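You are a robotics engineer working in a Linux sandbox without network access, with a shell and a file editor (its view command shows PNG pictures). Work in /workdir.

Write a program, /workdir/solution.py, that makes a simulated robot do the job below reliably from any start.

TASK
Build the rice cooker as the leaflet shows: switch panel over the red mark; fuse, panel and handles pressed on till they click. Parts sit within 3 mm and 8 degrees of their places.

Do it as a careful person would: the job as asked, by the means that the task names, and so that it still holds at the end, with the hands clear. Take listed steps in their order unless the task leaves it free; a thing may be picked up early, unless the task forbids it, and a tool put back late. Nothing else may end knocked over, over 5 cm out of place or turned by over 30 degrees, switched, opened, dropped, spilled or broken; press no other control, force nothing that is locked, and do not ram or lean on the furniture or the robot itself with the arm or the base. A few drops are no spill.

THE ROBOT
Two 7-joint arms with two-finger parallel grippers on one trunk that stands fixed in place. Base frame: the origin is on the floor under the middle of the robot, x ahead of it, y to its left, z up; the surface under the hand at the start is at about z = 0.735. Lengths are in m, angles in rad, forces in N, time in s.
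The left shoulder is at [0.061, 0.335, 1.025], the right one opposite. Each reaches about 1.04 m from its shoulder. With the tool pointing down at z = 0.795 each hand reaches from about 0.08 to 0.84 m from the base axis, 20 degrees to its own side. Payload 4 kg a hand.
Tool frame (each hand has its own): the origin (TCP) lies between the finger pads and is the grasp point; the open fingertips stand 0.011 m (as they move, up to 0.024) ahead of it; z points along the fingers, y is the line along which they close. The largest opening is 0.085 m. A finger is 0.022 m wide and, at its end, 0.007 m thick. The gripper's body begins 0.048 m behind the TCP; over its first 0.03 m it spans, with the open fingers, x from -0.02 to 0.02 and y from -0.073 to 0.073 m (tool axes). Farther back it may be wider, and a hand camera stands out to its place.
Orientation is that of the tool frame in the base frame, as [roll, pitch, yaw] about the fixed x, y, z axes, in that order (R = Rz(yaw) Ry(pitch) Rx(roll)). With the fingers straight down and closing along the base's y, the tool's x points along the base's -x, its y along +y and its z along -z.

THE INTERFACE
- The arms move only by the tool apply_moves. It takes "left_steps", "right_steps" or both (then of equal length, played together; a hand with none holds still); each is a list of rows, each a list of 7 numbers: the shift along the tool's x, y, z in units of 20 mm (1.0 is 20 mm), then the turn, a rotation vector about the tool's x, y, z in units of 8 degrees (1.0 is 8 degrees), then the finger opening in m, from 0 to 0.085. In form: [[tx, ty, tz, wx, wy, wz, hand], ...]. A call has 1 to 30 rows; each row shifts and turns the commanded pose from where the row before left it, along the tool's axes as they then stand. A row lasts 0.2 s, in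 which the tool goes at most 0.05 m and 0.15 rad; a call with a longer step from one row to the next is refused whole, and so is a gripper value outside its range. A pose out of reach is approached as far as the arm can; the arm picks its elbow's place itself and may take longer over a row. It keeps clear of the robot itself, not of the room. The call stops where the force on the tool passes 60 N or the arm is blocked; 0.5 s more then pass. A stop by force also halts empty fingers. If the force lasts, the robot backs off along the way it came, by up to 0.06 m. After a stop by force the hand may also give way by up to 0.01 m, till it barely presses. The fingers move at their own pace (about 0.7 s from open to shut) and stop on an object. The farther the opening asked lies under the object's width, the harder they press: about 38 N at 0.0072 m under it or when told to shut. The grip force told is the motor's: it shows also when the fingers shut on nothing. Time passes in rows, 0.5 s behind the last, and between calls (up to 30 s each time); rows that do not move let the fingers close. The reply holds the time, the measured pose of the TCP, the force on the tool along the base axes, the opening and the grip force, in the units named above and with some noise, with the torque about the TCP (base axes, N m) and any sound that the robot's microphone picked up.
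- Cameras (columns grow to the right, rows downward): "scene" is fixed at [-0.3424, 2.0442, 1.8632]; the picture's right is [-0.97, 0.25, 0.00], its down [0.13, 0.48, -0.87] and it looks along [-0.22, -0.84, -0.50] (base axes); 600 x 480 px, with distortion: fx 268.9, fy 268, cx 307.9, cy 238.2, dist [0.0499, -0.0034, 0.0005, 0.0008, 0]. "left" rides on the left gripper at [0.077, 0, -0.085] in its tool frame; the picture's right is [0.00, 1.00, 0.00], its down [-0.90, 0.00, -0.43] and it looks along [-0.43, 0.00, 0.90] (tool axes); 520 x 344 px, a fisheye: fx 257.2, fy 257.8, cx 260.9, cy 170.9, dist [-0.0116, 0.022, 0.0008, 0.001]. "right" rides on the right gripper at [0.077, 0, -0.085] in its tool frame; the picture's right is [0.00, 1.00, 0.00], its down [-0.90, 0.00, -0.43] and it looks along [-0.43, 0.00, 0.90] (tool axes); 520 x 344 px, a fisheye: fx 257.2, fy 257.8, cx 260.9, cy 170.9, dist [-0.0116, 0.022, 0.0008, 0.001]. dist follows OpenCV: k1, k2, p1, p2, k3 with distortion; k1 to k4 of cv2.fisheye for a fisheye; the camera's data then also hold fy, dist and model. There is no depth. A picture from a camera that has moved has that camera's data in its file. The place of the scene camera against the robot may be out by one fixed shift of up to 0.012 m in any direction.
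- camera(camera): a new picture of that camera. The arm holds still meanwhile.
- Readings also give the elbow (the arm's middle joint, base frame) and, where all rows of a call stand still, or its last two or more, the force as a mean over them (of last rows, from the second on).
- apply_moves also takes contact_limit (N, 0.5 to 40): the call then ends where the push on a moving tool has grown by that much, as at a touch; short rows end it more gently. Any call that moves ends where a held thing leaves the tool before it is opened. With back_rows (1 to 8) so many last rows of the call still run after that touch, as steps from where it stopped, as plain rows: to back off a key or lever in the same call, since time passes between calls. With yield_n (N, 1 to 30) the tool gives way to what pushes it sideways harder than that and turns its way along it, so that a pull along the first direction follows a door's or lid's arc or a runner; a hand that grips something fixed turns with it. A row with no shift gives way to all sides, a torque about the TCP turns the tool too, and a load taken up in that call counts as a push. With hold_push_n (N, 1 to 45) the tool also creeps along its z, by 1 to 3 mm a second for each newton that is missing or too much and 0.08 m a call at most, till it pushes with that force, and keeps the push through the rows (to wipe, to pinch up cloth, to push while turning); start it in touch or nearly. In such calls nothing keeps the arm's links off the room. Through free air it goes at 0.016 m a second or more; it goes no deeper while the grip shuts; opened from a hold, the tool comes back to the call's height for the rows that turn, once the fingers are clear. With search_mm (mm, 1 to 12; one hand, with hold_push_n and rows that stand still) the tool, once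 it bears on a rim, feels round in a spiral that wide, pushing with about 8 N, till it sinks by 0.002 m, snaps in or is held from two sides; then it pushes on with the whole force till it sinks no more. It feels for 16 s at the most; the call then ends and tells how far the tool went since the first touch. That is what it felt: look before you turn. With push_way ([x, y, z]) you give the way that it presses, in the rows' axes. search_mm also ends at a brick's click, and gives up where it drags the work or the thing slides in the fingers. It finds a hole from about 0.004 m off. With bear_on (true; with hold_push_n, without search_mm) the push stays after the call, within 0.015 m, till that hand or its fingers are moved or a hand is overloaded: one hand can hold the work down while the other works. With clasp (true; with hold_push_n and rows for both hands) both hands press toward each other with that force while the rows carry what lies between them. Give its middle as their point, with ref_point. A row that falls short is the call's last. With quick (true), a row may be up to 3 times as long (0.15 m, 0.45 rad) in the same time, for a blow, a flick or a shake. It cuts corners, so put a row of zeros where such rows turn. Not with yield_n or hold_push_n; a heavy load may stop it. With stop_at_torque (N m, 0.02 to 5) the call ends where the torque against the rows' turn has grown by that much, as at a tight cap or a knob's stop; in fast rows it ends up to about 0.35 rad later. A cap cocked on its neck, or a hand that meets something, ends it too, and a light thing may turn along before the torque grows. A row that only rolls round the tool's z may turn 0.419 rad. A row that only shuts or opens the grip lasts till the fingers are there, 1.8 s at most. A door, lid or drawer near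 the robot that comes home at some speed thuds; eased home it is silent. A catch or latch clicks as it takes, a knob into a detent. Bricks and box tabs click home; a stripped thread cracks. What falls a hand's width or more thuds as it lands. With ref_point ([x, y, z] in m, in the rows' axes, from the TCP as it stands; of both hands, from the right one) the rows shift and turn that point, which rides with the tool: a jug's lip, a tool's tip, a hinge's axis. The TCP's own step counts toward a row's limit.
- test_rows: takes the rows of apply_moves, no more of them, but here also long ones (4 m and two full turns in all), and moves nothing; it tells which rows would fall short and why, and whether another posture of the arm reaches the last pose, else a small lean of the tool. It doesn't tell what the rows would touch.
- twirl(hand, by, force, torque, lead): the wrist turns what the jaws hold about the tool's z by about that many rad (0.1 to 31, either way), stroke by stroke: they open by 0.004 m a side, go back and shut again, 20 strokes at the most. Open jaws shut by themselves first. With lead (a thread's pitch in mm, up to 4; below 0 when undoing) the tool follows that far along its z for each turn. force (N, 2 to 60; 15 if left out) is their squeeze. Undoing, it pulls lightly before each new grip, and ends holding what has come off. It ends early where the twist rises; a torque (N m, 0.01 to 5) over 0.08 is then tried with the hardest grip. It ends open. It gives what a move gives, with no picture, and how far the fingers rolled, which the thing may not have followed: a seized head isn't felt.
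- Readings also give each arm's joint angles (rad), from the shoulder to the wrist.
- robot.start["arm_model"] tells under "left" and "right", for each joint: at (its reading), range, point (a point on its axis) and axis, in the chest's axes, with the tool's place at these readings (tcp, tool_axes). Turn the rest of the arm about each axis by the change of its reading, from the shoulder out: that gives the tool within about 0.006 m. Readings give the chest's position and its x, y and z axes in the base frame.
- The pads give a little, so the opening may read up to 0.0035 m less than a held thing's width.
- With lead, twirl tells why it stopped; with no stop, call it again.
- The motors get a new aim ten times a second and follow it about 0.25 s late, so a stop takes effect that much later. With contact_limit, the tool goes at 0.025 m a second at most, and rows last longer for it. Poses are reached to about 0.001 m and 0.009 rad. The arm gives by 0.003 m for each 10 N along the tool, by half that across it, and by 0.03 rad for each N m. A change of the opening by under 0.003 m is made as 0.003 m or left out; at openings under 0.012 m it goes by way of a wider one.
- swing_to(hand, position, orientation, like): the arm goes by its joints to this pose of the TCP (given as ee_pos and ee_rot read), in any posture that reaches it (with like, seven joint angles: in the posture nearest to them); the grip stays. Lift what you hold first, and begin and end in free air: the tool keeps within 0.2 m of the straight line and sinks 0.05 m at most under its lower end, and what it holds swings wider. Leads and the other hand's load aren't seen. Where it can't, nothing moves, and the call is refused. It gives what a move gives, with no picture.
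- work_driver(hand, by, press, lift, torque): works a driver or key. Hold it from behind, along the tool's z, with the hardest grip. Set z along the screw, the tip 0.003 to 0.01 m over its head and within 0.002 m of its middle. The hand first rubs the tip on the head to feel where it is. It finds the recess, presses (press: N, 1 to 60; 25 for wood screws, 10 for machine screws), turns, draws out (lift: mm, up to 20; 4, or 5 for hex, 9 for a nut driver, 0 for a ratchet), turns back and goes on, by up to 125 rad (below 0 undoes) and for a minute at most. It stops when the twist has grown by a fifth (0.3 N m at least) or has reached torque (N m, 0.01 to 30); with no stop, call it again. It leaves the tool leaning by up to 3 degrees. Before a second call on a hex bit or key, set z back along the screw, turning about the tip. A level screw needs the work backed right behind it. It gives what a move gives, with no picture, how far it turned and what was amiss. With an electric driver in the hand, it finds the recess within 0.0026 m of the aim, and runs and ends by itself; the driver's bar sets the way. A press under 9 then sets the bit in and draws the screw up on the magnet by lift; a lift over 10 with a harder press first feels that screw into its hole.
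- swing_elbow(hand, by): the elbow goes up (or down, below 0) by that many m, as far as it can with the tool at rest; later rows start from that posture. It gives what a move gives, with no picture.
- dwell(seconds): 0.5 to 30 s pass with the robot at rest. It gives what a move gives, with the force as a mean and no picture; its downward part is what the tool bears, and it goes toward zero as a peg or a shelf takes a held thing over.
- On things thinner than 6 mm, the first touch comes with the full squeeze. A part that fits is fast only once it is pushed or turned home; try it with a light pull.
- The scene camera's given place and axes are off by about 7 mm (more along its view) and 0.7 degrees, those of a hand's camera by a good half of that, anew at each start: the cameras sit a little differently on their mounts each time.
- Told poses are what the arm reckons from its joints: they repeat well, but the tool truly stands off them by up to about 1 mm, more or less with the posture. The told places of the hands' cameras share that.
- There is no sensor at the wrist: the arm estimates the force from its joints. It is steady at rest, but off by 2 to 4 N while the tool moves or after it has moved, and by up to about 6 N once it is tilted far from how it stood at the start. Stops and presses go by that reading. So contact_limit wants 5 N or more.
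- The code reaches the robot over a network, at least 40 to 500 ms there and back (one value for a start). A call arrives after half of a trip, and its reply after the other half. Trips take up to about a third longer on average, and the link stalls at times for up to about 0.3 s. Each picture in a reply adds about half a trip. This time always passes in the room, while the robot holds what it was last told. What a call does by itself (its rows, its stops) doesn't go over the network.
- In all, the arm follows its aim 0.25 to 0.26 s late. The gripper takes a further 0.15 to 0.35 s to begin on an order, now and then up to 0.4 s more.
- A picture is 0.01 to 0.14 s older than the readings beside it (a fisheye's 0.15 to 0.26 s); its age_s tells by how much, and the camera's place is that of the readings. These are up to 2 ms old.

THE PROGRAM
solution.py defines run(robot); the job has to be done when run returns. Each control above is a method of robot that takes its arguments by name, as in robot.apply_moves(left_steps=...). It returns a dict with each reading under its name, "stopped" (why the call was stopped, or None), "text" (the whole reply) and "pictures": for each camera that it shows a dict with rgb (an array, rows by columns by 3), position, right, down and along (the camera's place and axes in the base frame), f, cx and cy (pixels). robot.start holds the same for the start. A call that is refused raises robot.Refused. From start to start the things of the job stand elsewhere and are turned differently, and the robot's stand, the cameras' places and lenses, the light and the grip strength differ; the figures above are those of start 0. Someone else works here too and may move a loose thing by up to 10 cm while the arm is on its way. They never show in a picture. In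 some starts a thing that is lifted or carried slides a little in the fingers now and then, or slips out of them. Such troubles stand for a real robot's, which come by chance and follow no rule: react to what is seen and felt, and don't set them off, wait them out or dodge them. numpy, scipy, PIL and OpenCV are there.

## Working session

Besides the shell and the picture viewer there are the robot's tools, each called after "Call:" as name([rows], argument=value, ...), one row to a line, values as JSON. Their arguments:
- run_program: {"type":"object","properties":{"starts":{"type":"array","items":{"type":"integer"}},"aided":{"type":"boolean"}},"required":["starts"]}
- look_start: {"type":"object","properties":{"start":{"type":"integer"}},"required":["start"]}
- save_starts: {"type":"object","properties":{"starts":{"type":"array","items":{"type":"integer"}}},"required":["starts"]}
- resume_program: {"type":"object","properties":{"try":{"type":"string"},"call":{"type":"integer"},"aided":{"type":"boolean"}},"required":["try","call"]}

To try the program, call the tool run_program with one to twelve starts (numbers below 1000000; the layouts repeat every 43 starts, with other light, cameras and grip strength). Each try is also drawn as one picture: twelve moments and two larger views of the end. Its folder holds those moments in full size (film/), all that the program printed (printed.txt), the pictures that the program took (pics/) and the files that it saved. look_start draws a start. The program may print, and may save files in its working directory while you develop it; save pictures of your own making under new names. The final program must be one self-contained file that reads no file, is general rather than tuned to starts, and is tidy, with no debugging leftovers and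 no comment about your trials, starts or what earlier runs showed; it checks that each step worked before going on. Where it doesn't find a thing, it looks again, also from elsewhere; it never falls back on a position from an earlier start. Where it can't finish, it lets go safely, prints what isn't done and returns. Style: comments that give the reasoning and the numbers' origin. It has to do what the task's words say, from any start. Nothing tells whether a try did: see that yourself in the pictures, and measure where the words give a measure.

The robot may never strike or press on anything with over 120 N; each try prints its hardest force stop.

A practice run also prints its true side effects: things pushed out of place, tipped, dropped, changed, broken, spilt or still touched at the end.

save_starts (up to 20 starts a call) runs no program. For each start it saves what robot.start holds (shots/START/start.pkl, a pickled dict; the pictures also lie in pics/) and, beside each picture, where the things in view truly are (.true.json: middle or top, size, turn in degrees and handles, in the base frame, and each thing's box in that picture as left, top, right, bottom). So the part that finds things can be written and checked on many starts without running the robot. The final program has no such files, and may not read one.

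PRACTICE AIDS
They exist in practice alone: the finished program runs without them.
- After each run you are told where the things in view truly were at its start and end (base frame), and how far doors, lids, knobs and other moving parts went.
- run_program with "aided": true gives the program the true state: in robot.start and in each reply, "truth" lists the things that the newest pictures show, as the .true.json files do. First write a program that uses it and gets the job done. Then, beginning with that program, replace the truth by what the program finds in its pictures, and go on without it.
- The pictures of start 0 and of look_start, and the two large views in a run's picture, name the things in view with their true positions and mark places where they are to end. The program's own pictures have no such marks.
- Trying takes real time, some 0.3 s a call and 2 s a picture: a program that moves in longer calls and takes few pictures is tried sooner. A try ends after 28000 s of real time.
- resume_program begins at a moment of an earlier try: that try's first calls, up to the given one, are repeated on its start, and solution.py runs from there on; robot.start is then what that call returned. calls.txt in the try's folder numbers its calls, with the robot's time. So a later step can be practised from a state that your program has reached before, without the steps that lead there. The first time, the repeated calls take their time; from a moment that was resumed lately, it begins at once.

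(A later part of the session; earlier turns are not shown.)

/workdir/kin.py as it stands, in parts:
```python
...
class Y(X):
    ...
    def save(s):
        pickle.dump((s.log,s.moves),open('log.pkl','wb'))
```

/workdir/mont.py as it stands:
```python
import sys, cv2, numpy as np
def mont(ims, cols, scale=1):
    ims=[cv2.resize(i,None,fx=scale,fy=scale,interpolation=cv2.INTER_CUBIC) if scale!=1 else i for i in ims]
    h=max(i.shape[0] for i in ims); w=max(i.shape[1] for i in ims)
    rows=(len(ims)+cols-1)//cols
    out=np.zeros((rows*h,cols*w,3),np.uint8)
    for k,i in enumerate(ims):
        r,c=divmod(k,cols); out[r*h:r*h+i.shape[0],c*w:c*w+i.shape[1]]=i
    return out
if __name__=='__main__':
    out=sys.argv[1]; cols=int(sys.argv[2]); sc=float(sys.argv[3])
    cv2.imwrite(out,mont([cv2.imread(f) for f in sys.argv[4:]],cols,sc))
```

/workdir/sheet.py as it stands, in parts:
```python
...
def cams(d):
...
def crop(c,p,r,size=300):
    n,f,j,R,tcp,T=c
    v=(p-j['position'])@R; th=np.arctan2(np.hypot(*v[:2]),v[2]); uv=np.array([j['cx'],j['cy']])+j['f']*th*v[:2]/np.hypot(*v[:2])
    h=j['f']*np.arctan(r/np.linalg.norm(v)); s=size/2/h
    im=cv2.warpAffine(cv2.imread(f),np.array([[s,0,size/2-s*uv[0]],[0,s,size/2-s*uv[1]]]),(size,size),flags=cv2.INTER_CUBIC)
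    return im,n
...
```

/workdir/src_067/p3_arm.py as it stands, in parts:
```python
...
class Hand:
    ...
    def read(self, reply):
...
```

Call:
run_program(starts=[662,664,665,666,668,669,671,672,674,675])

```text
start 662: the program ran to its end; ended at 1242 s after 730 calls; force stops 0; side effects: none; picture: runs/070_start662/film.png
truly, at the start (base frame, m): rice cooker base middle [0.666, -0.112, 0.748], turned -89.0 degrees; ceramic post middle [0.49, -0.132, 0.746], turned -75.0 degrees; ceramic post middle [0.651, -0.24, 0.746], turned 107.0 degrees; ceramic post middle [0.563, 0.143, 0.746], turned -20.0 degrees; switch arm middle [0.488, -0.205, 0.739], turned 100.0 degrees; sensor spring middle [0.542, -0.127, 0.741], turned 159.0 degrees; heating plate middle [0.405, 0.065, 0.745], turned 156.0 degrees; pot sensor middle [0.808, -0.206, 0.743], turned 136.0 degrees; rice cooker shell middle [0.751, 0.13, 0.785], turned -90.0 degrees; inner pot middle [0.752, -0.363, 0.78], turned -97.0 degrees; rice cooker lid middle [0.538, -0.362, 0.756], turned -171.0 degrees; thermal fuse middle [0.525, -0.068, 0.741], turned 157.0 degrees; switch panel middle [0.806, -0.077, 0.743], turned -43.0 degrees; side handle middle [0.403, -0.185, 0.744], turned 87.0 degrees; side handle middle [0.596, -0.233, 0.744], turned -101.0 degrees; steel thumb nut middle [0.53, 0.313, 0.741], turned -90.0 degrees
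truly, at the end (base frame, m): rice cooker base middle [0.667, -0.112, 0.748], turned -89.0 degrees; rice cooker shell middle [0.659, -0.112, 0.801], turned -90.0 degrees; rice cooker lid middle [0.669, -0.111, 0.877], turned -170.0 degrees; switch panel middle [0.576, -0.111, 0.787], turned -90.0 degrees; side handle middle [0.668, -0.206, 0.83], turned -90.0 degrees; motor end bell middle [0.575, 0.393, 0.754], turned 0.0 degrees; motor stator middle [0.575, 0.478, 0.753], turned 0.0 degrees; front fan guard middle [0.75, 0.371, 0.754], turned 0.0 degrees; motor rotor middle [0.805, 0.508, 0.8], turned -90.0 degrees; guard cap middle [0.805, 0.581, 0.742], turned -90.0 degrees
the thermal fuse is not where it was; looking again
The rice cooker is built.

start 664: the program ran to its end; ended at 1742 s after 976 calls; force stops 0; side effects: none; picture: runs/070_start664/film.png
truly, at the start (base frame, m): rice cooker base middle [0.693, -0.102, 0.748], turned -174.0 degrees; ceramic post middle [0.392, -0.198, 0.746], turned 97.0 degrees; ceramic post middle [0.458, -0.192, 0.746], turned 125.0 degrees; ceramic post middle [0.385, -0.107, 0.746], turned -118.0 degrees; switch arm middle [0.571, -0.324, 0.739], turned 98.0 degrees; sensor spring middle [0.57, -0.149, 0.741], turned 157.0 degrees; heating plate middle [0.453, 0.184, 0.745], turned 63.0 degrees; pot sensor middle [0.526, -0.054, 0.743], turned 17.0 degrees; rice cooker shell middle [0.695, 0.127, 0.785], turned -91.0 degrees; inner pot middle [0.708, -0.358, 0.78], turned -88.0 degrees; rice cooker lid middle [0.435, -0.397, 0.756], turned 92.0 degrees; thermal fuse middle [0.66, -0.239, 0.741], turned 31.0 degrees; switch panel middle [0.54, -0.226, 0.743], turned 44.0 degrees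; side handle middle [0.486, 0.062, 0.744], turned 150.0 degrees; side handle middle [0.467, -0.085, 0.744], turned -178.0 degrees; steel thumb nut middle [0.48, 0.313, 0.741], turned -90.0 degrees
truly, at the end (base frame, m): rice cooker base middle [0.694, -0.106, 0.748], turned -173.0 degrees; rice cooker shell middle [0.693, -0.098, 0.801], turned -174.0 degrees; inner pot middle [0.693, -0.107, 0.818], turned -83.0 degrees; rice cooker lid middle [0.693, -0.107, 0.877], turned -169.0 degrees; switch panel middle [0.685, -0.016, 0.787], turned -174.0 degrees; side handle middle [0.788, -0.098, 0.83], turned -175.0 degrees; side handle middle [0.6, -0.116, 0.83], turned -174.0 degrees; motor end bell middle [0.525, 0.393, 0.754], turned 0.0 degrees; motor stator middle [0.525, 0.478, 0.753], turned 0.0 degrees; steel thumb nut middle [0.48, 0.313, 0.741], turned -90.0 degrees; steel thumb nut middle [0.535, 0.313, 0.741], turned -90.0 degrees; front fan guard middle [0.7, 0.371, 0.754], turned 0.0 degrees; motor rotor middle [0.755, 0.508, 0.8], turned -90.0 degrees; guard cap middle [0.755, 0.581, 0.742], turned -90.0 degrees
the switch panel is not where it was; looking again
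the switch panel is not where it was; looking again
the switch panel is not in the fingers as it was taken; looking again
the lid has slipped out of the fingers; looking again
The rice cooker is built.

start 665: the program ran to its end; ended at 1388 s after 710 calls; force stops 0; side effects: none; picture: runs/070_start665/film.png
truly, at the start (base frame, m): rice cooker base middle [0.643, -0.086, 0.748], turned 82.0 degrees; ceramic post middle [0.524, -0.109, 0.746], turned -85.0 degrees; ceramic post middle [0.769, 0.007, 0.746], turned -171.0 degrees; ceramic post middle [0.633, -0.253, 0.746], turned -45.0 degrees; switch arm middle [0.494, -0.211, 0.739], turned 162.0 degrees; sensor spring middle [0.454, -0.049, 0.741], turned -53.0 degrees; heating plate middle [0.406, 0.179, 0.745], turned 52.0 degrees; pot sensor middle [0.355, -0.172, 0.743], turned 84.0 degrees; rice cooker shell middle [0.667, 0.163, 0.785], turned -88.0 degrees; inner pot middle [0.707, -0.374, 0.78], turned 90.0 degrees; rice cooker lid middle [0.504, -0.371, 0.756], turned -83.0 degrees; thermal fuse middle [0.774, -0.048, 0.741], turned -70.0 degrees; switch panel middle [0.558, -0.228, 0.743], turned 2.0 degrees; side handle middle [0.37, 0.026, 0.744], turned -81.0 degrees; side handle middle [0.467, -0.137, 0.744], turned 72.0 degrees; steel thumb nut middle [0.48, 0.313, 0.741], turned -90.0 degrees
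truly, at the end (base frame, m): rice cooker base middle [0.644, -0.085, 0.748], turned 42.0 degrees; heating plate middle [0.644, -0.084, 0.764], turned 42.0 degrees; pot sensor middle [0.643, -0.085, 0.771], turned 81.0 degrees; rice cooker shell middle [0.65, -0.091, 0.801], turned 42.0 degrees; inner pot middle [0.644, -0.084, 0.818], turned 86.0 degrees; rice cooker lid middle [0.645, -0.084, 0.877], turned -85.0 degrees; switch panel middle [0.706, -0.152, 0.787], turned 42.0 degrees; side handle middle [0.574, -0.148, 0.83], turned -138.0 degrees; side handle middle [0.714, -0.021, 0.83], turned -137.0 degrees; motor end bell middle [0.525, 0.393, 0.754], turned 0.0 degrees; motor stator middle [0.525, 0.478, 0.753], turned 0.0 degrees; front fan guard middle [0.7, 0.371, 0.754], turned 0.0 degrees; motor rotor middle [0.755, 0.508, 0.8], turned -90.0 degrees; guard cap middle [0.755, 0.581, 0.742], turned -90.0 degrees
The rice cooker is built.

start 666: the program ran to its end; ended at 1330 s after 761 calls; force stops 0; side effects: none; picture: runs/070_start666/film.png
truly, at the start (base frame, m): rice cooker base middle [0.714, -0.155, 0.748], turned -90.0 degrees; ceramic post middle [0.673, -0.045, 0.746], turned 158.0 degrees; ceramic post middle [0.447, -0.11, 0.746], turned -65.0 degrees; ceramic post middle [0.588, -0.081, 0.746], turned -162.0 degrees; switch arm middle [0.427, 0.01, 0.739], turned 54.0 degrees; sensor spring middle [0.535, -0.109, 0.741], turned 159.0 degrees; heating plate middle [0.628, 0.088, 0.745], turned -92.0 degrees; pot sensor middle [0.476, -0.183, 0.743], turned -51.0 degrees; rice cooker shell middle [0.801, 0.08, 0.785], turned -90.0 degrees; inner pot middle [0.799, -0.431, 0.78], turned 89.0 degrees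; rice cooker lid middle [0.5, -0.418, 0.756], turned 76.0 degrees; thermal fuse middle [0.862, -0.064, 0.741], turned -161.0 degrees; switch panel middle [0.665, -0.346, 0.743], turned -54.0 degrees; side handle middle [0.572, -0.164, 0.744], turned 102.0 degrees; side handle middle [0.586, -0.234, 0.744], turned 86.0 degrees; steel thumb nut middle [0.58, 0.263, 0.741], turned -90.0 degrees
truly, at the end (base frame, m): rice cooker base middle [0.715, -0.155, 0.748], turned -90.0 degrees; rice cooker shell middle [0.707, -0.154, 0.801], turned -92.0 degrees; inner pot middle [0.716, -0.155, 0.818], turned 88.0 degrees; rice cooker lid middle [0.715, -0.155, 0.877], turned 59.0 degrees; switch panel middle [0.624, -0.152, 0.787], turned -91.0 degrees; side handle middle [0.719, -0.06, 0.83], turned 89.0 degrees; motor end bell middle [0.625, 0.343, 0.754], turned 0.0 degrees; motor stator middle [0.625, 0.428, 0.753], turned 0.0 degrees; front fan guard middle [0.8, 0.321, 0.754], turned 0.0 degrees; motor rotor middle [0.855, 0.458, 0.8], turned -90.0 degrees; guard cap middle [0.855, 0.531, 0.742], turned -90.0 degrees
The rice cooker is built.

start 668: the program ran to its end; ended at 1262 s after 736 calls; force stops 0; side effects: none; picture: runs/070_start668/film.png
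truly, at the start (base frame, m): rice cooker base middle [0.624, -0.094, 0.748], turned -97.0 degrees; ceramic post middle [0.353, -0.13, 0.746], turned 110.0 degrees; ceramic post middle [0.479, -0.009, 0.746], turned -45.0 degrees; ceramic post middle [0.507, -0.229, 0.746], turned -159.0 degrees; switch arm middle [0.436, -0.089, 0.739], turned 39.0 degrees; sensor spring middle [0.746, -0.075, 0.741], turned -125.0 degrees; heating plate middle [0.473, 0.096, 0.745], turned -8.0 degrees; pot sensor middle [0.646, -0.237, 0.743], turned -59.0 degrees; rice cooker shell middle [0.691, 0.132, 0.785], turned -85.0 degrees; inner pot middle [0.709, -0.378, 0.78], turned -92.0 degrees; rice cooker lid middle [0.504, -0.358, 0.756], turned -87.0 degrees; thermal fuse middle [0.599, -0.244, 0.741], turned -7.0 degrees; switch panel middle [0.721, -0.241, 0.743], turned 9.0 degrees; side handle middle [0.36, -0.178, 0.744], turned -57.0 degrees; side handle middle [0.419, -0.234, 0.744], turned 93.0 degrees; steel thumb nut middle [0.48, 0.313, 0.741], turned -90.0 degrees
truly, at the end (base frame, m): rice cooker base middle [0.625, -0.094, 0.748], turned -96.0 degrees; heating plate middle [0.626, -0.095, 0.764], turned 23.0 degrees; pot sensor middle [0.626, -0.094, 0.771], turned -65.0 degrees; rice cooker shell middle [0.616, -0.093, 0.801], turned -97.0 degrees; inner pot middle [0.626, -0.094, 0.818], turned -98.0 degrees; rice cooker lid middle [0.626, -0.094, 0.877], turned -93.0 degrees; switch panel middle [0.535, -0.083, 0.787], turned -97.0 degrees; side handle middle [0.637, 0.0, 0.83], turned -96.0 degrees; motor end bell middle [0.525, 0.393, 0.754], turned 0.0 degrees; motor stator middle [0.525, 0.478, 0.753], turned 0.0 degrees; front fan guard middle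 [0.7, 0.371, 0.754], turned 0.0 degrees; motor rotor middle [0.755, 0.508, 0.8], turned -90.0 degrees; guard cap middle [0.755, 0.581, 0.742], turned -90.0 degrees
The rice cooker is built.

start 669: the program ran to its end; ended at 1531 s after 769 calls; force stops 0; side effects: none; picture: runs/070_start669/film.png
truly, at the start (base frame, m): rice cooker base middle [0.657, -0.112, 0.748], turned -88.0 degrees; ceramic post middle [0.532, -0.039, 0.746], turned -34.0 degrees; ceramic post middle [0.532, 0.034, 0.746], turned 165.0 degrees; ceramic post middle [0.475, -0.237, 0.746], turned 106.0 degrees; switch arm middle [0.35, -0.065, 0.739], turned 7.0 degrees; sensor spring middle [0.745, -0.222, 0.741], turned -69.0 degrees; heating plate middle [0.451, 0.162, 0.745], turned -154.0 degrees; pot sensor middle [0.7, -0.233, 0.743], turned 159.0 degrees; rice cooker shell middle [0.688, 0.137, 0.785], turned -93.0 degrees; inner pot middle [0.715, -0.36, 0.78], turned -90.0 degrees; rice cooker lid middle [0.474, -0.392, 0.756], turned -138.0 degrees; thermal fuse middle [0.456, -0.193, 0.741], turned 8.0 degrees; switch panel middle [0.519, -0.116, 0.743], turned -33.0 degrees; side handle middle [0.441, -0.078, 0.744], turned 99.0 degrees; side handle middle [0.444, 0.0, 0.744], turned -58.0 degrees; steel thumb nut middle [0.535, 0.313, 0.741], turned -90.0 degrees
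truly, at the end (base frame, m): rice cooker base middle [0.658, -0.112, 0.748], turned -88.0 degrees; heating plate middle [0.658, -0.113, 0.764], turned 152.0 degrees; rice cooker shell middle [0.649, -0.113, 0.801], turned -88.0 degrees; inner pot middle [0.658, -0.113, 0.818], turned -87.0 degrees; rice cooker lid middle [0.659, -0.113, 0.877], turned -132.0 degrees; switch panel middle [0.567, -0.115, 0.787], turned -88.0 degrees; side handle middle [0.661, -0.207, 0.83], turned 90.0 degrees; motor end bell middle [0.525, 0.393, 0.754], turned 0.0 degrees; motor stator middle [0.525, 0.478, 0.753], turned 0.0 degrees; steel thumb nut middle [0.535, 0.313, 0.741], turned -90.0 degrees; front fan guard middle [0.7, 0.371, 0.754], turned 0.0 degrees; motor rotor middle [0.755, 0.508, 0.8], turned -90.0 degrees; guard cap middle [0.755, 0.581, 0.742], turned -90.0 degrees
the thermal fuse is not where it was; looking again
the switch panel is not where it was; looking again
The rice cooker is built.

start 671: the program ran to its end; ended at 1441 s after 855 calls; force stops 0; side effects: none; picture: runs/070_start671/film.png
truly, at the start (base frame, m): rice cooker base middle [0.614, -0.105, 0.748], turned -90.0 degrees; ceramic post middle [0.742, -0.106, 0.746], turned -14.0 degrees; ceramic post middle [0.511, 0.263, 0.746], turned -133.0 degrees; ceramic post middle [0.504, -0.025, 0.746], turned 83.0 degrees; switch arm middle [0.427, -0.134, 0.739], turned -4.0 degrees; sensor spring middle [0.484, -0.2, 0.741], turned 93.0 degrees; heating plate middle [0.521, 0.117, 0.745], turned -177.0 degrees; pot sensor middle [0.689, -0.251, 0.743], turned 89.0 degrees; rice cooker shell middle [0.701, 0.13, 0.785], turned -90.0 degrees; inner pot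 middle [0.71, -0.358, 0.78], turned -92.0 degrees; rice cooker lid middle [0.53, -0.373, 0.756], turned -90.0 degrees; thermal fuse middle [0.742, -0.069, 0.741], turned 163.0 degrees; switch panel middle [0.343, -0.135, 0.743], turned -149.0 degrees; side handle middle [0.373, 0.03, 0.744], turned -155.0 degrees; side handle middle [0.637, -0.23, 0.744], turned -173.0 degrees; steel thumb nut middle [0.535, 0.313, 0.741], turned -90.0 degrees
truly, at the end (base frame, m): rice cooker base middle [0.615, -0.105, 0.748], turned -90.0 degrees; heating plate middle [0.616, -0.105, 0.764], turned 150.0 degrees; pot sensor middle [0.617, -0.106, 0.771], turned 87.0 degrees; rice cooker shell middle [0.607, -0.105, 0.801], turned -91.0 degrees; inner pot middle [0.616, -0.106, 0.818], turned -91.0 degrees; rice cooker lid middle [0.616, -0.105, 0.877], turned -91.0 degrees; switch panel middle [0.524, -0.104, 0.787], turned -90.0 degrees; side handle middle [0.617, -0.011, 0.83], turned -91.0 degrees; side handle middle [0.614, -0.2, 0.83], turned -92.0 degrees; motor end bell middle [0.525, 0.393, 0.754], turned 0.0 degrees; motor stator middle [0.525, 0.478, 0.753], turned 0.0 degrees; front fan guard middle [0.7, 0.371, 0.754], turned 0.0 degrees; motor rotor middle [0.755, 0.508, 0.8], turned -90.0 degrees; guard cap middle [0.755, 0.581, 0.742], turned -90.0 degrees
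the ceramic post is not where it was; looking again
the fingers met something over the shell; looking again
The rice cooker is built.

start 672: the program ran to its end; ended at 1403 s after 779 calls; force stops 0; side effects: none; picture: runs/070_start672/film.png
truly, at the start (base frame, m): rice cooker base middle [0.632, -0.083, 0.748], turned 178.0 degrees; ceramic post middle [0.352, 0.07, 0.746], turned 29.0 degrees; ceramic post middle [0.496, 0.002, 0.746], turned 131.0 degrees; ceramic post middle [0.495, -0.15, 0.746], turned -149.0 degrees; switch arm middle [0.363, -0.137, 0.739], turned 166.0 degrees; sensor spring middle [0.716, -0.222, 0.741], turned -17.0 degrees; heating plate middle [0.438, 0.217, 0.745], turned -4.0 degrees; pot sensor middle [0.52, -0.298, 0.743], turned -19.0 degrees; rice cooker shell middle [0.678, 0.161, 0.785], turned -85.0 degrees; inner pot middle [0.706, -0.337, 0.78], turned -96.0 degrees; rice cooker lid middle [0.355, -0.352, 0.756], turned -15.0 degrees; thermal fuse middle [0.419, -0.21, 0.741], turned 32.0 degrees; switch panel middle [0.546, -0.232, 0.743], turned 2.0 degrees; side handle middle [0.458, -0.095, 0.744], turned 15.0 degrees; side handle middle [0.55, -0.357, 0.744], turned -129.0 degrees; steel thumb nut middle [0.535, 0.313, 0.741], turned -90.0 degrees
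truly, at the end (base frame, m): rice cooker base middle [0.633, -0.084, 0.748], turned 178.0 degrees; heating plate middle [0.633, -0.085, 0.764], turned -62.0 degrees; rice cooker shell middle [0.634, -0.075, 0.801], turned 177.0 degrees; inner pot middle [0.633, -0.085, 0.818], turned -99.0 degrees; rice cooker lid middle [0.633, -0.084, 0.877], turned 42.0 degrees; switch panel middle [0.637, 0.007, 0.787], turned 177.0 degrees; side handle middle [0.539, -0.08, 0.83], turned -3.0 degrees; motor end bell middle [0.525, 0.393, 0.754], turned 0.0 degrees; motor stator middle [0.525, 0.478, 0.753], turned 0.0 degrees; front fan guard middle [0.7, 0.371, 0.754], turned 0.0 degrees; motor rotor middle [0.755, 0.508, 0.8], turned -90.0 degrees; guard cap middle [0.755, 0.581, 0.742], turned -90.0 degrees
the thermal fuse has slipped out of the fingers; looking again
The rice cooker is built.

start 674: the program ran to its end; ended at 1394 s after 777 calls; force stops 0; side effects: none; picture: runs/070_start674/film.png
truly, at the start (base frame, m): rice cooker base middle [0.618, -0.103, 0.748], turned -2.0 degrees; ceramic post middle [0.428, -0.089, 0.746], turned 98.0 degrees; ceramic post middle [0.436, -0.124, 0.746], turned -29.0 degrees; ceramic post middle [0.433, -0.234, 0.746], turned 165.0 degrees; switch arm middle [0.475, -0.183, 0.739], turned 0.0 degrees; sensor spring middle [0.547, 0.056, 0.741], turned -51.0 degrees; heating plate middle [0.448, 0.167, 0.745], turned -165.0 degrees; pot sensor middle [0.498, 0.057, 0.743], turned -78.0 degrees; rice cooker shell middle [0.701, 0.13, 0.785], turned -90.0 degrees; inner pot middle [0.7, -0.381, 0.78], turned -90.0 degrees; rice cooker lid middle [0.486, -0.386, 0.756], turned -134.0 degrees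; thermal fuse middle [0.738, -0.015, 0.741], turned 27.0 degrees; switch panel middle [0.363, -0.123, 0.743], turned -82.0 degrees; side handle middle [0.482, -0.056, 0.744], turned -36.0 degrees; side handle middle [0.66, -0.23, 0.744], turned -97.0 degrees; steel thumb nut middle [0.535, 0.313, 0.741], turned -90.0 degrees
truly, at the end (base frame, m): rice cooker base middle [0.619, -0.103, 0.748], turned -2.0 degrees; rice cooker shell middle [0.619, -0.111, 0.801], turned -2.0 degrees; inner pot middle [0.619, -0.102, 0.818], turned -92.0 degrees; rice cooker lid middle [0.619, -0.102, 0.877], turned -132.0 degrees; switch panel middle [0.615, -0.193, 0.787], turned -2.0 degrees; side handle middle [0.525, -0.098, 0.83], turned 177.0 degrees; motor end bell middle [0.525, 0.393, 0.754], turned 0.0 degrees; motor stator middle [0.525, 0.478, 0.753], turned 0.0 degrees; front fan guard middle [0.7, 0.371, 0.754], turned 0.0 degrees; motor rotor middle [0.755, 0.508, 0.8], turned -90.0 degrees; guard cap middle [0.755, 0.581, 0.742], turned -90.0 degrees
The rice cooker is built.

start 675: the program ran to its end; ended at 1575 s after 746 calls; force stops 0; side effects: none; picture: runs/070_start675/film.png
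truly, at the start (base frame, m): rice cooker base middle [0.628, -0.088, 0.748], turned -88.0 degrees; ceramic post middle [0.477, 0.026, 0.746], turned 109.0 degrees; ceramic post middle [0.405, -0.096, 0.746], turned 71.0 degrees; switch arm middle [0.413, -0.184, 0.739], turned -172.0 degrees; sensor spring middle [0.596, -0.225, 0.741], turned -3.0 degrees; heating plate middle [0.368, 0.079, 0.745], turned -67.0 degrees; pot sensor middle [0.544, 0.066, 0.743], turned 35.0 degrees; rice cooker shell middle [0.679, 0.158, 0.785], turned -94.0 degrees; inner pot middle [0.692, -0.384, 0.78], turned -88.0 degrees; rice cooker lid middle [0.469, -0.375, 0.756], turned 137.0 degrees; thermal fuse middle [0.764, -0.106, 0.741], turned -173.0 degrees; switch panel middle [0.494, -0.183, 0.743], turned -155.0 degrees; side handle middle [0.5, -0.109, 0.744], turned -78.0 degrees; side handle middle [0.698, -0.219, 0.744], turned 72.0 degrees; steel thumb nut middle [0.48, 0.313, 0.741], turned -90.0 degrees; steel thumb nut middle [0.535, 0.313, 0.741], turned -90.0 degrees
truly, at the end (base frame, m): rice cooker base middle [0.63, -0.087, 0.748], turned -87.0 degrees; heating plate middle [0.63, -0.087, 0.764], turned -87.0 degrees; pot sensor middle [0.63, -0.087, 0.771], turned 38.0 degrees; rice cooker shell middle [0.621, -0.088, 0.801], turned -87.0 degrees; inner pot middle [0.631, -0.087, 0.818], turned -85.0 degrees; rice cooker lid middle [0.63, -0.087, 0.877], turned 134.0 degrees; switch panel middle [0.539, -0.092, 0.787], turned -86.0 degrees; side handle middle [0.625, 0.007, 0.83], turned -87.0 degrees; side handle middle [0.635, -0.182, 0.83], turned 92.0 degrees; motor end bell middle [0.525, 0.393, 0.754], turned 0.0 degrees; motor stator middle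 [0.525, 0.478, 0.753], turned 0.0 degrees; steel thumb nut middle [0.48, 0.313, 0.741], turned -90.0 degrees; steel thumb nut middle [0.535, 0.313, 0.741], turned -90.0 degrees; front fan guard middle [0.7, 0.371, 0.754], turned 0.0 degrees; motor rotor middle [0.755, 0.508, 0.8], turned -90.0 degrees; guard cap middle [0.755, 0.581, 0.742], turned -90.0 degrees
the fingers did not close on the side handle; looking again
The rice cooker is built.
```

```bash
cd /workdir && python sheet.py 70; python -c "
from PIL import Image
im=Image.open('/workdir/v/sheet.png'); im=im.crop((0,0,1024,im.size[1])); w,h=im.size
out=Image.new('RGB',(2*w,h//2)); out.paste(im.crop((0,0,w,h//2)),(0,0)); out.paste(im.crop((0,h//2,w,h)),(w,0)); out.resize((1536,h*3//8)).save('/workdir/v/sheet2.png')"
```

```text
(no output)
```

View /workdir/v/sheet2.png

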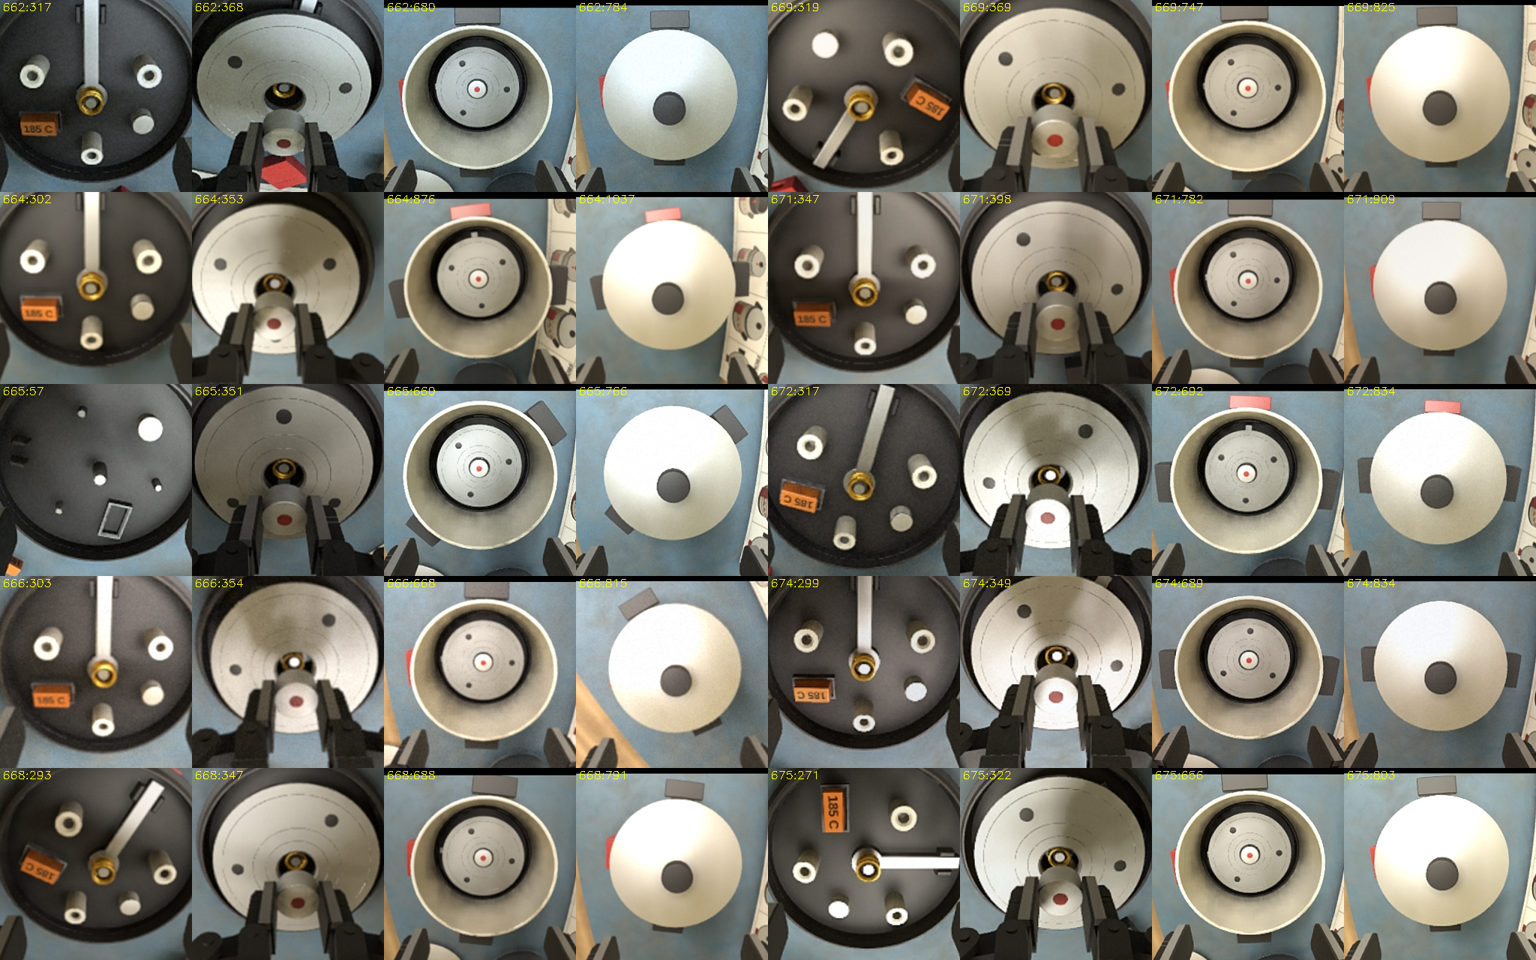

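```bash
cd /workdir && cat > t126.py <<'EOF'
import sys; sys.argv=sys.argv[:1]
src=open('sheet.py').read().split('rows=[]')[0]; exec(src)
ims=[]
C=cams('runs/070_start665'); axis=np.array([.644,-.085])
for c in [c for c in C if np.linalg.norm(c[4][:2]-axis)<.016 and c[4][2]<.84 and 250<c[0]<320][-2:]:
    im,n=crop(c,np.r_[axis,.75],.07,300); cv2.putText(im,f'665:{n}',(3,14),0,.5,(0,255,255),1); ims.append(im)
C=cams('runs/070_start662'); axis=np.array([.667,-.112])
for c in [c for c in C if np.linalg.norm((c[4]+c[5]@[.02,0,.09])[:2]-axis)<.008 and .92<c[4][2]<1.0 and 690<c[0]<765][-2:]:
    im,n=crop(c,np.r_[axis,.85],.125,300); cv2.putText(im,f'662:{n}',(3,14),0,.5,(0,255,255),1); ims.append(im)
cv2.imwrite('v/a.png',np.hstack(ims))
EOF
python t126.py
```

```text
(no output)
```

View /workdir/v/a.png

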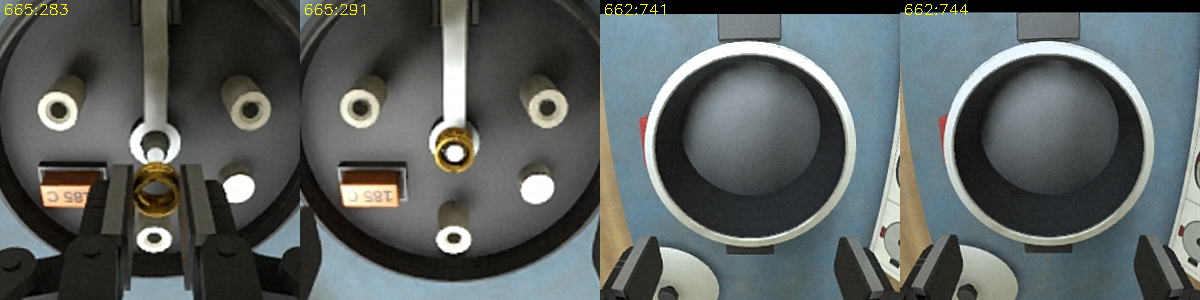

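```bash
cd /workdir; md5sum solution.py final_068.py; wc -l solution.py; ls; cat sheet.py | head -60
```

```text
6c5f95ae22cbe228a7336873a3515ee1  solution.py
6c5f95ae22cbe228a7336873a3515ee1  final_068.py
2501 solution.py
__pycache__
b.sh
build.py
cal.pkl
cal0.pkl
cal2.pkl
calls.py
dl.py
dry.py
e1.py
e10.py
e11.py
e12.py
e13.py
e14.py
e15.py
e16.py
e17.py
e18.py
e19.py
e2.py
e20.py
e21.py
e22.py
e23.py
e24.py
e25.py
e26.py
e27.py
e28.py
e29.py
e3.py
e30.py
e31.py
e32.py
e33.py
e34.py
e35.py
e36.py
e37.py
e38.py
e39.py
e4.py
e40.py
e41.py
e42.py
e43.py
e44.py
e45.py
e46.py
e47.py
e48.py
e49.py
e5.py
e6.py
e7.py
e8.py
e9.py
ed.py
f.py
fin.py
final.sh
final_068.py
fix_l0.npy
fix_r0.npy
g.sh
geo.py
jl.py
kin.py
lib.py
loads.pkl
m1.py
m2.py
m3.py
m4.py
m5.py
meas.py
mont.py
mounts.pkl
o1
o2
o3
o4
offs.pkl
pics
push.pkl
raw.py
resume.txt
rims.pkl
runs
see.py
see2.py
sheet.py
shots
show.sh
slots.pkl
solution.py
src
src_018b
src_019b
src_021b
src_025b
src_027b
src_031
src_032
src_033
src_035
src_041
src_051
src_052
src_054
src_056
src_058
src_061
src_067
start0
t1.py
t10.py
t100.py
t101.py
t102.py
t103.py
t104.py
t105.py
t106.py
t107.py
t108.py
t109.py
t11.py
t110.py
t111.py
t112.py
t113.py
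t114.py
t115.py
t116.py
t117.py
t118.py
t119.py
t12.py
t120.py
t121.py
t122.py
t123.py
t124.py
t125.py
t126.py
t13.py
t14.py
t15.py
t16.py
t17.py
t18.py
t19.py
t2.py
t20.py
t21.py
t22.py
t23.py
t24.py
t25.py
t26.py
t27.py
t28.py
t29.py
t3.py
t30.py
t31.py
t32.py
t33.py
t34.py
t35.py
t36.py
t37.py
t38.py
t39.py
t4.py
t40.py
t41.py
t42.py
t43.py
t44.py
t45.py
t46.py
t47.py
t48.py
t49.py
t5.py
t50.py
t51.py
t52.py
t53.py
t54.py
t55.py
t56.py
t57.py
t58.py
t59.py
t6.py
t60.py
t61.py
t62.py
t63.py
t64.py
t65.py
t66.py
t67.py
t68.py
t7.py
t70.py
t71.py
t72.py
t73.py
t74.py
t75.py
t76.py
t77.py
t78.py
t79.py
t8.py
t80.py
t81.py
t82.py
t83.py
t84.py
t85.py
t86.py
t87.py
t88.py
t89.py
t9.py
t90.py
t91.py
t92.py
t93.py
t94.py
t95.py
t96.py
t97.py
t98.py
t99.py
tc.py
tf.py
tf2.py
tg.py
tm.py
tp.py
tq.py
tr.py
ts.py
tt.py
v
x_drop.py
x_hung.py
x_jam.py
x_old.py
xlib.py
# check sheet from a try's own pictures: spring released / sensor released / looking down into the shell / lid
import sys, glob, json, os, numpy as np, cv2
from mont import mont
def cams(d):
    out=[]
    for f in sorted(glob.glob(d+'/pics/*_[lr]*.json'), key=lambda f:int(os.path.basename(f).split('_')[0])):
        if f.endswith('true.json'): continue
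        j=json.load(open(f)); R=np.array([j['right'],j['down'],j['along']]).T
        T=R@np.array([[0,1,0],[-.903,0,-.43],[-.43,0,.903]])
        tcp=np.array(j['position'])-T@[.077,0,-.085]
        out.append((int(os.path.basename(f).split('_')[0]),f[:-5]+'.png',j,R,tcp,T))
    return out
def crop(c,p,r,size=300):
    n,f,j,R,tcp,T=c
    v=(p-j['position'])@R; th=np.arctan2(np.hypot(*v[:2]),v[2]); uv=np.array([j['cx'],j['cy']])+j['f']*th*v[:2]/np.hypot(*v[:2])
    h=j['f']*np.arctan(r/np.linalg.norm(v)); s=size/2/h
    im=cv2.warpAffine(cv2.imread(f),np.array([[s,0,size/2-s*uv[0]],[0,s,size/2-s*uv[1]]]),(size,size),flags=cv2.INTER_CUBIC)
    return im,n
rows=[]
for a in sys.argv[1:]:
  run,_,st=a.partition(':')
  for d in sorted(glob.glob(f'/workdir/runs/{int(run):03d}_start{st or "*"}')):
    C=cams(d); last=C[-1]; axis=(last[4]+last[5]@[.02,0,.09])[:2]
    on=[c for c in C if np.linalg.norm(c[4][:2]-axis)<.016 and c[4][2]<.84]
    groups=[]
    for c in on:
        if groups and c[0]-groups[-1][-1][0]<14: groups[-1].append(c)
        else: groups.append([c])
    down=[c for c in C if np.linalg.norm((c[4]+c[5]@[.02,0,.09])[:2]-axis)<.008 and .92<c[4][2]<1.0]
    lid=[c for c in down if c[4][2]>last[4][2]-.002]
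    shell=[c for c in down if abs(c[4][2]-.941)<.0015]
    pick=[(groups[0][-1],.75,.07),(groups[-1][-1],.77,.07),(shell[-1] if shell else down[0],.82,.125),(lid[-1],.85,.125),(lid[-2] if len(lid)>1 else lid[-1],.85,.125)]
    for c,z,r in pick:
        im,n=crop(c,np.r_[axis,z],r,256)
        cv2.putText(im,f'{d.split("start")[-1]}:{n}',(3,14),0,.5,(0,255,255),1); rows.append(im)
cv2.imwrite('/workdir/v/sheet.png',mont(rows,5))
```

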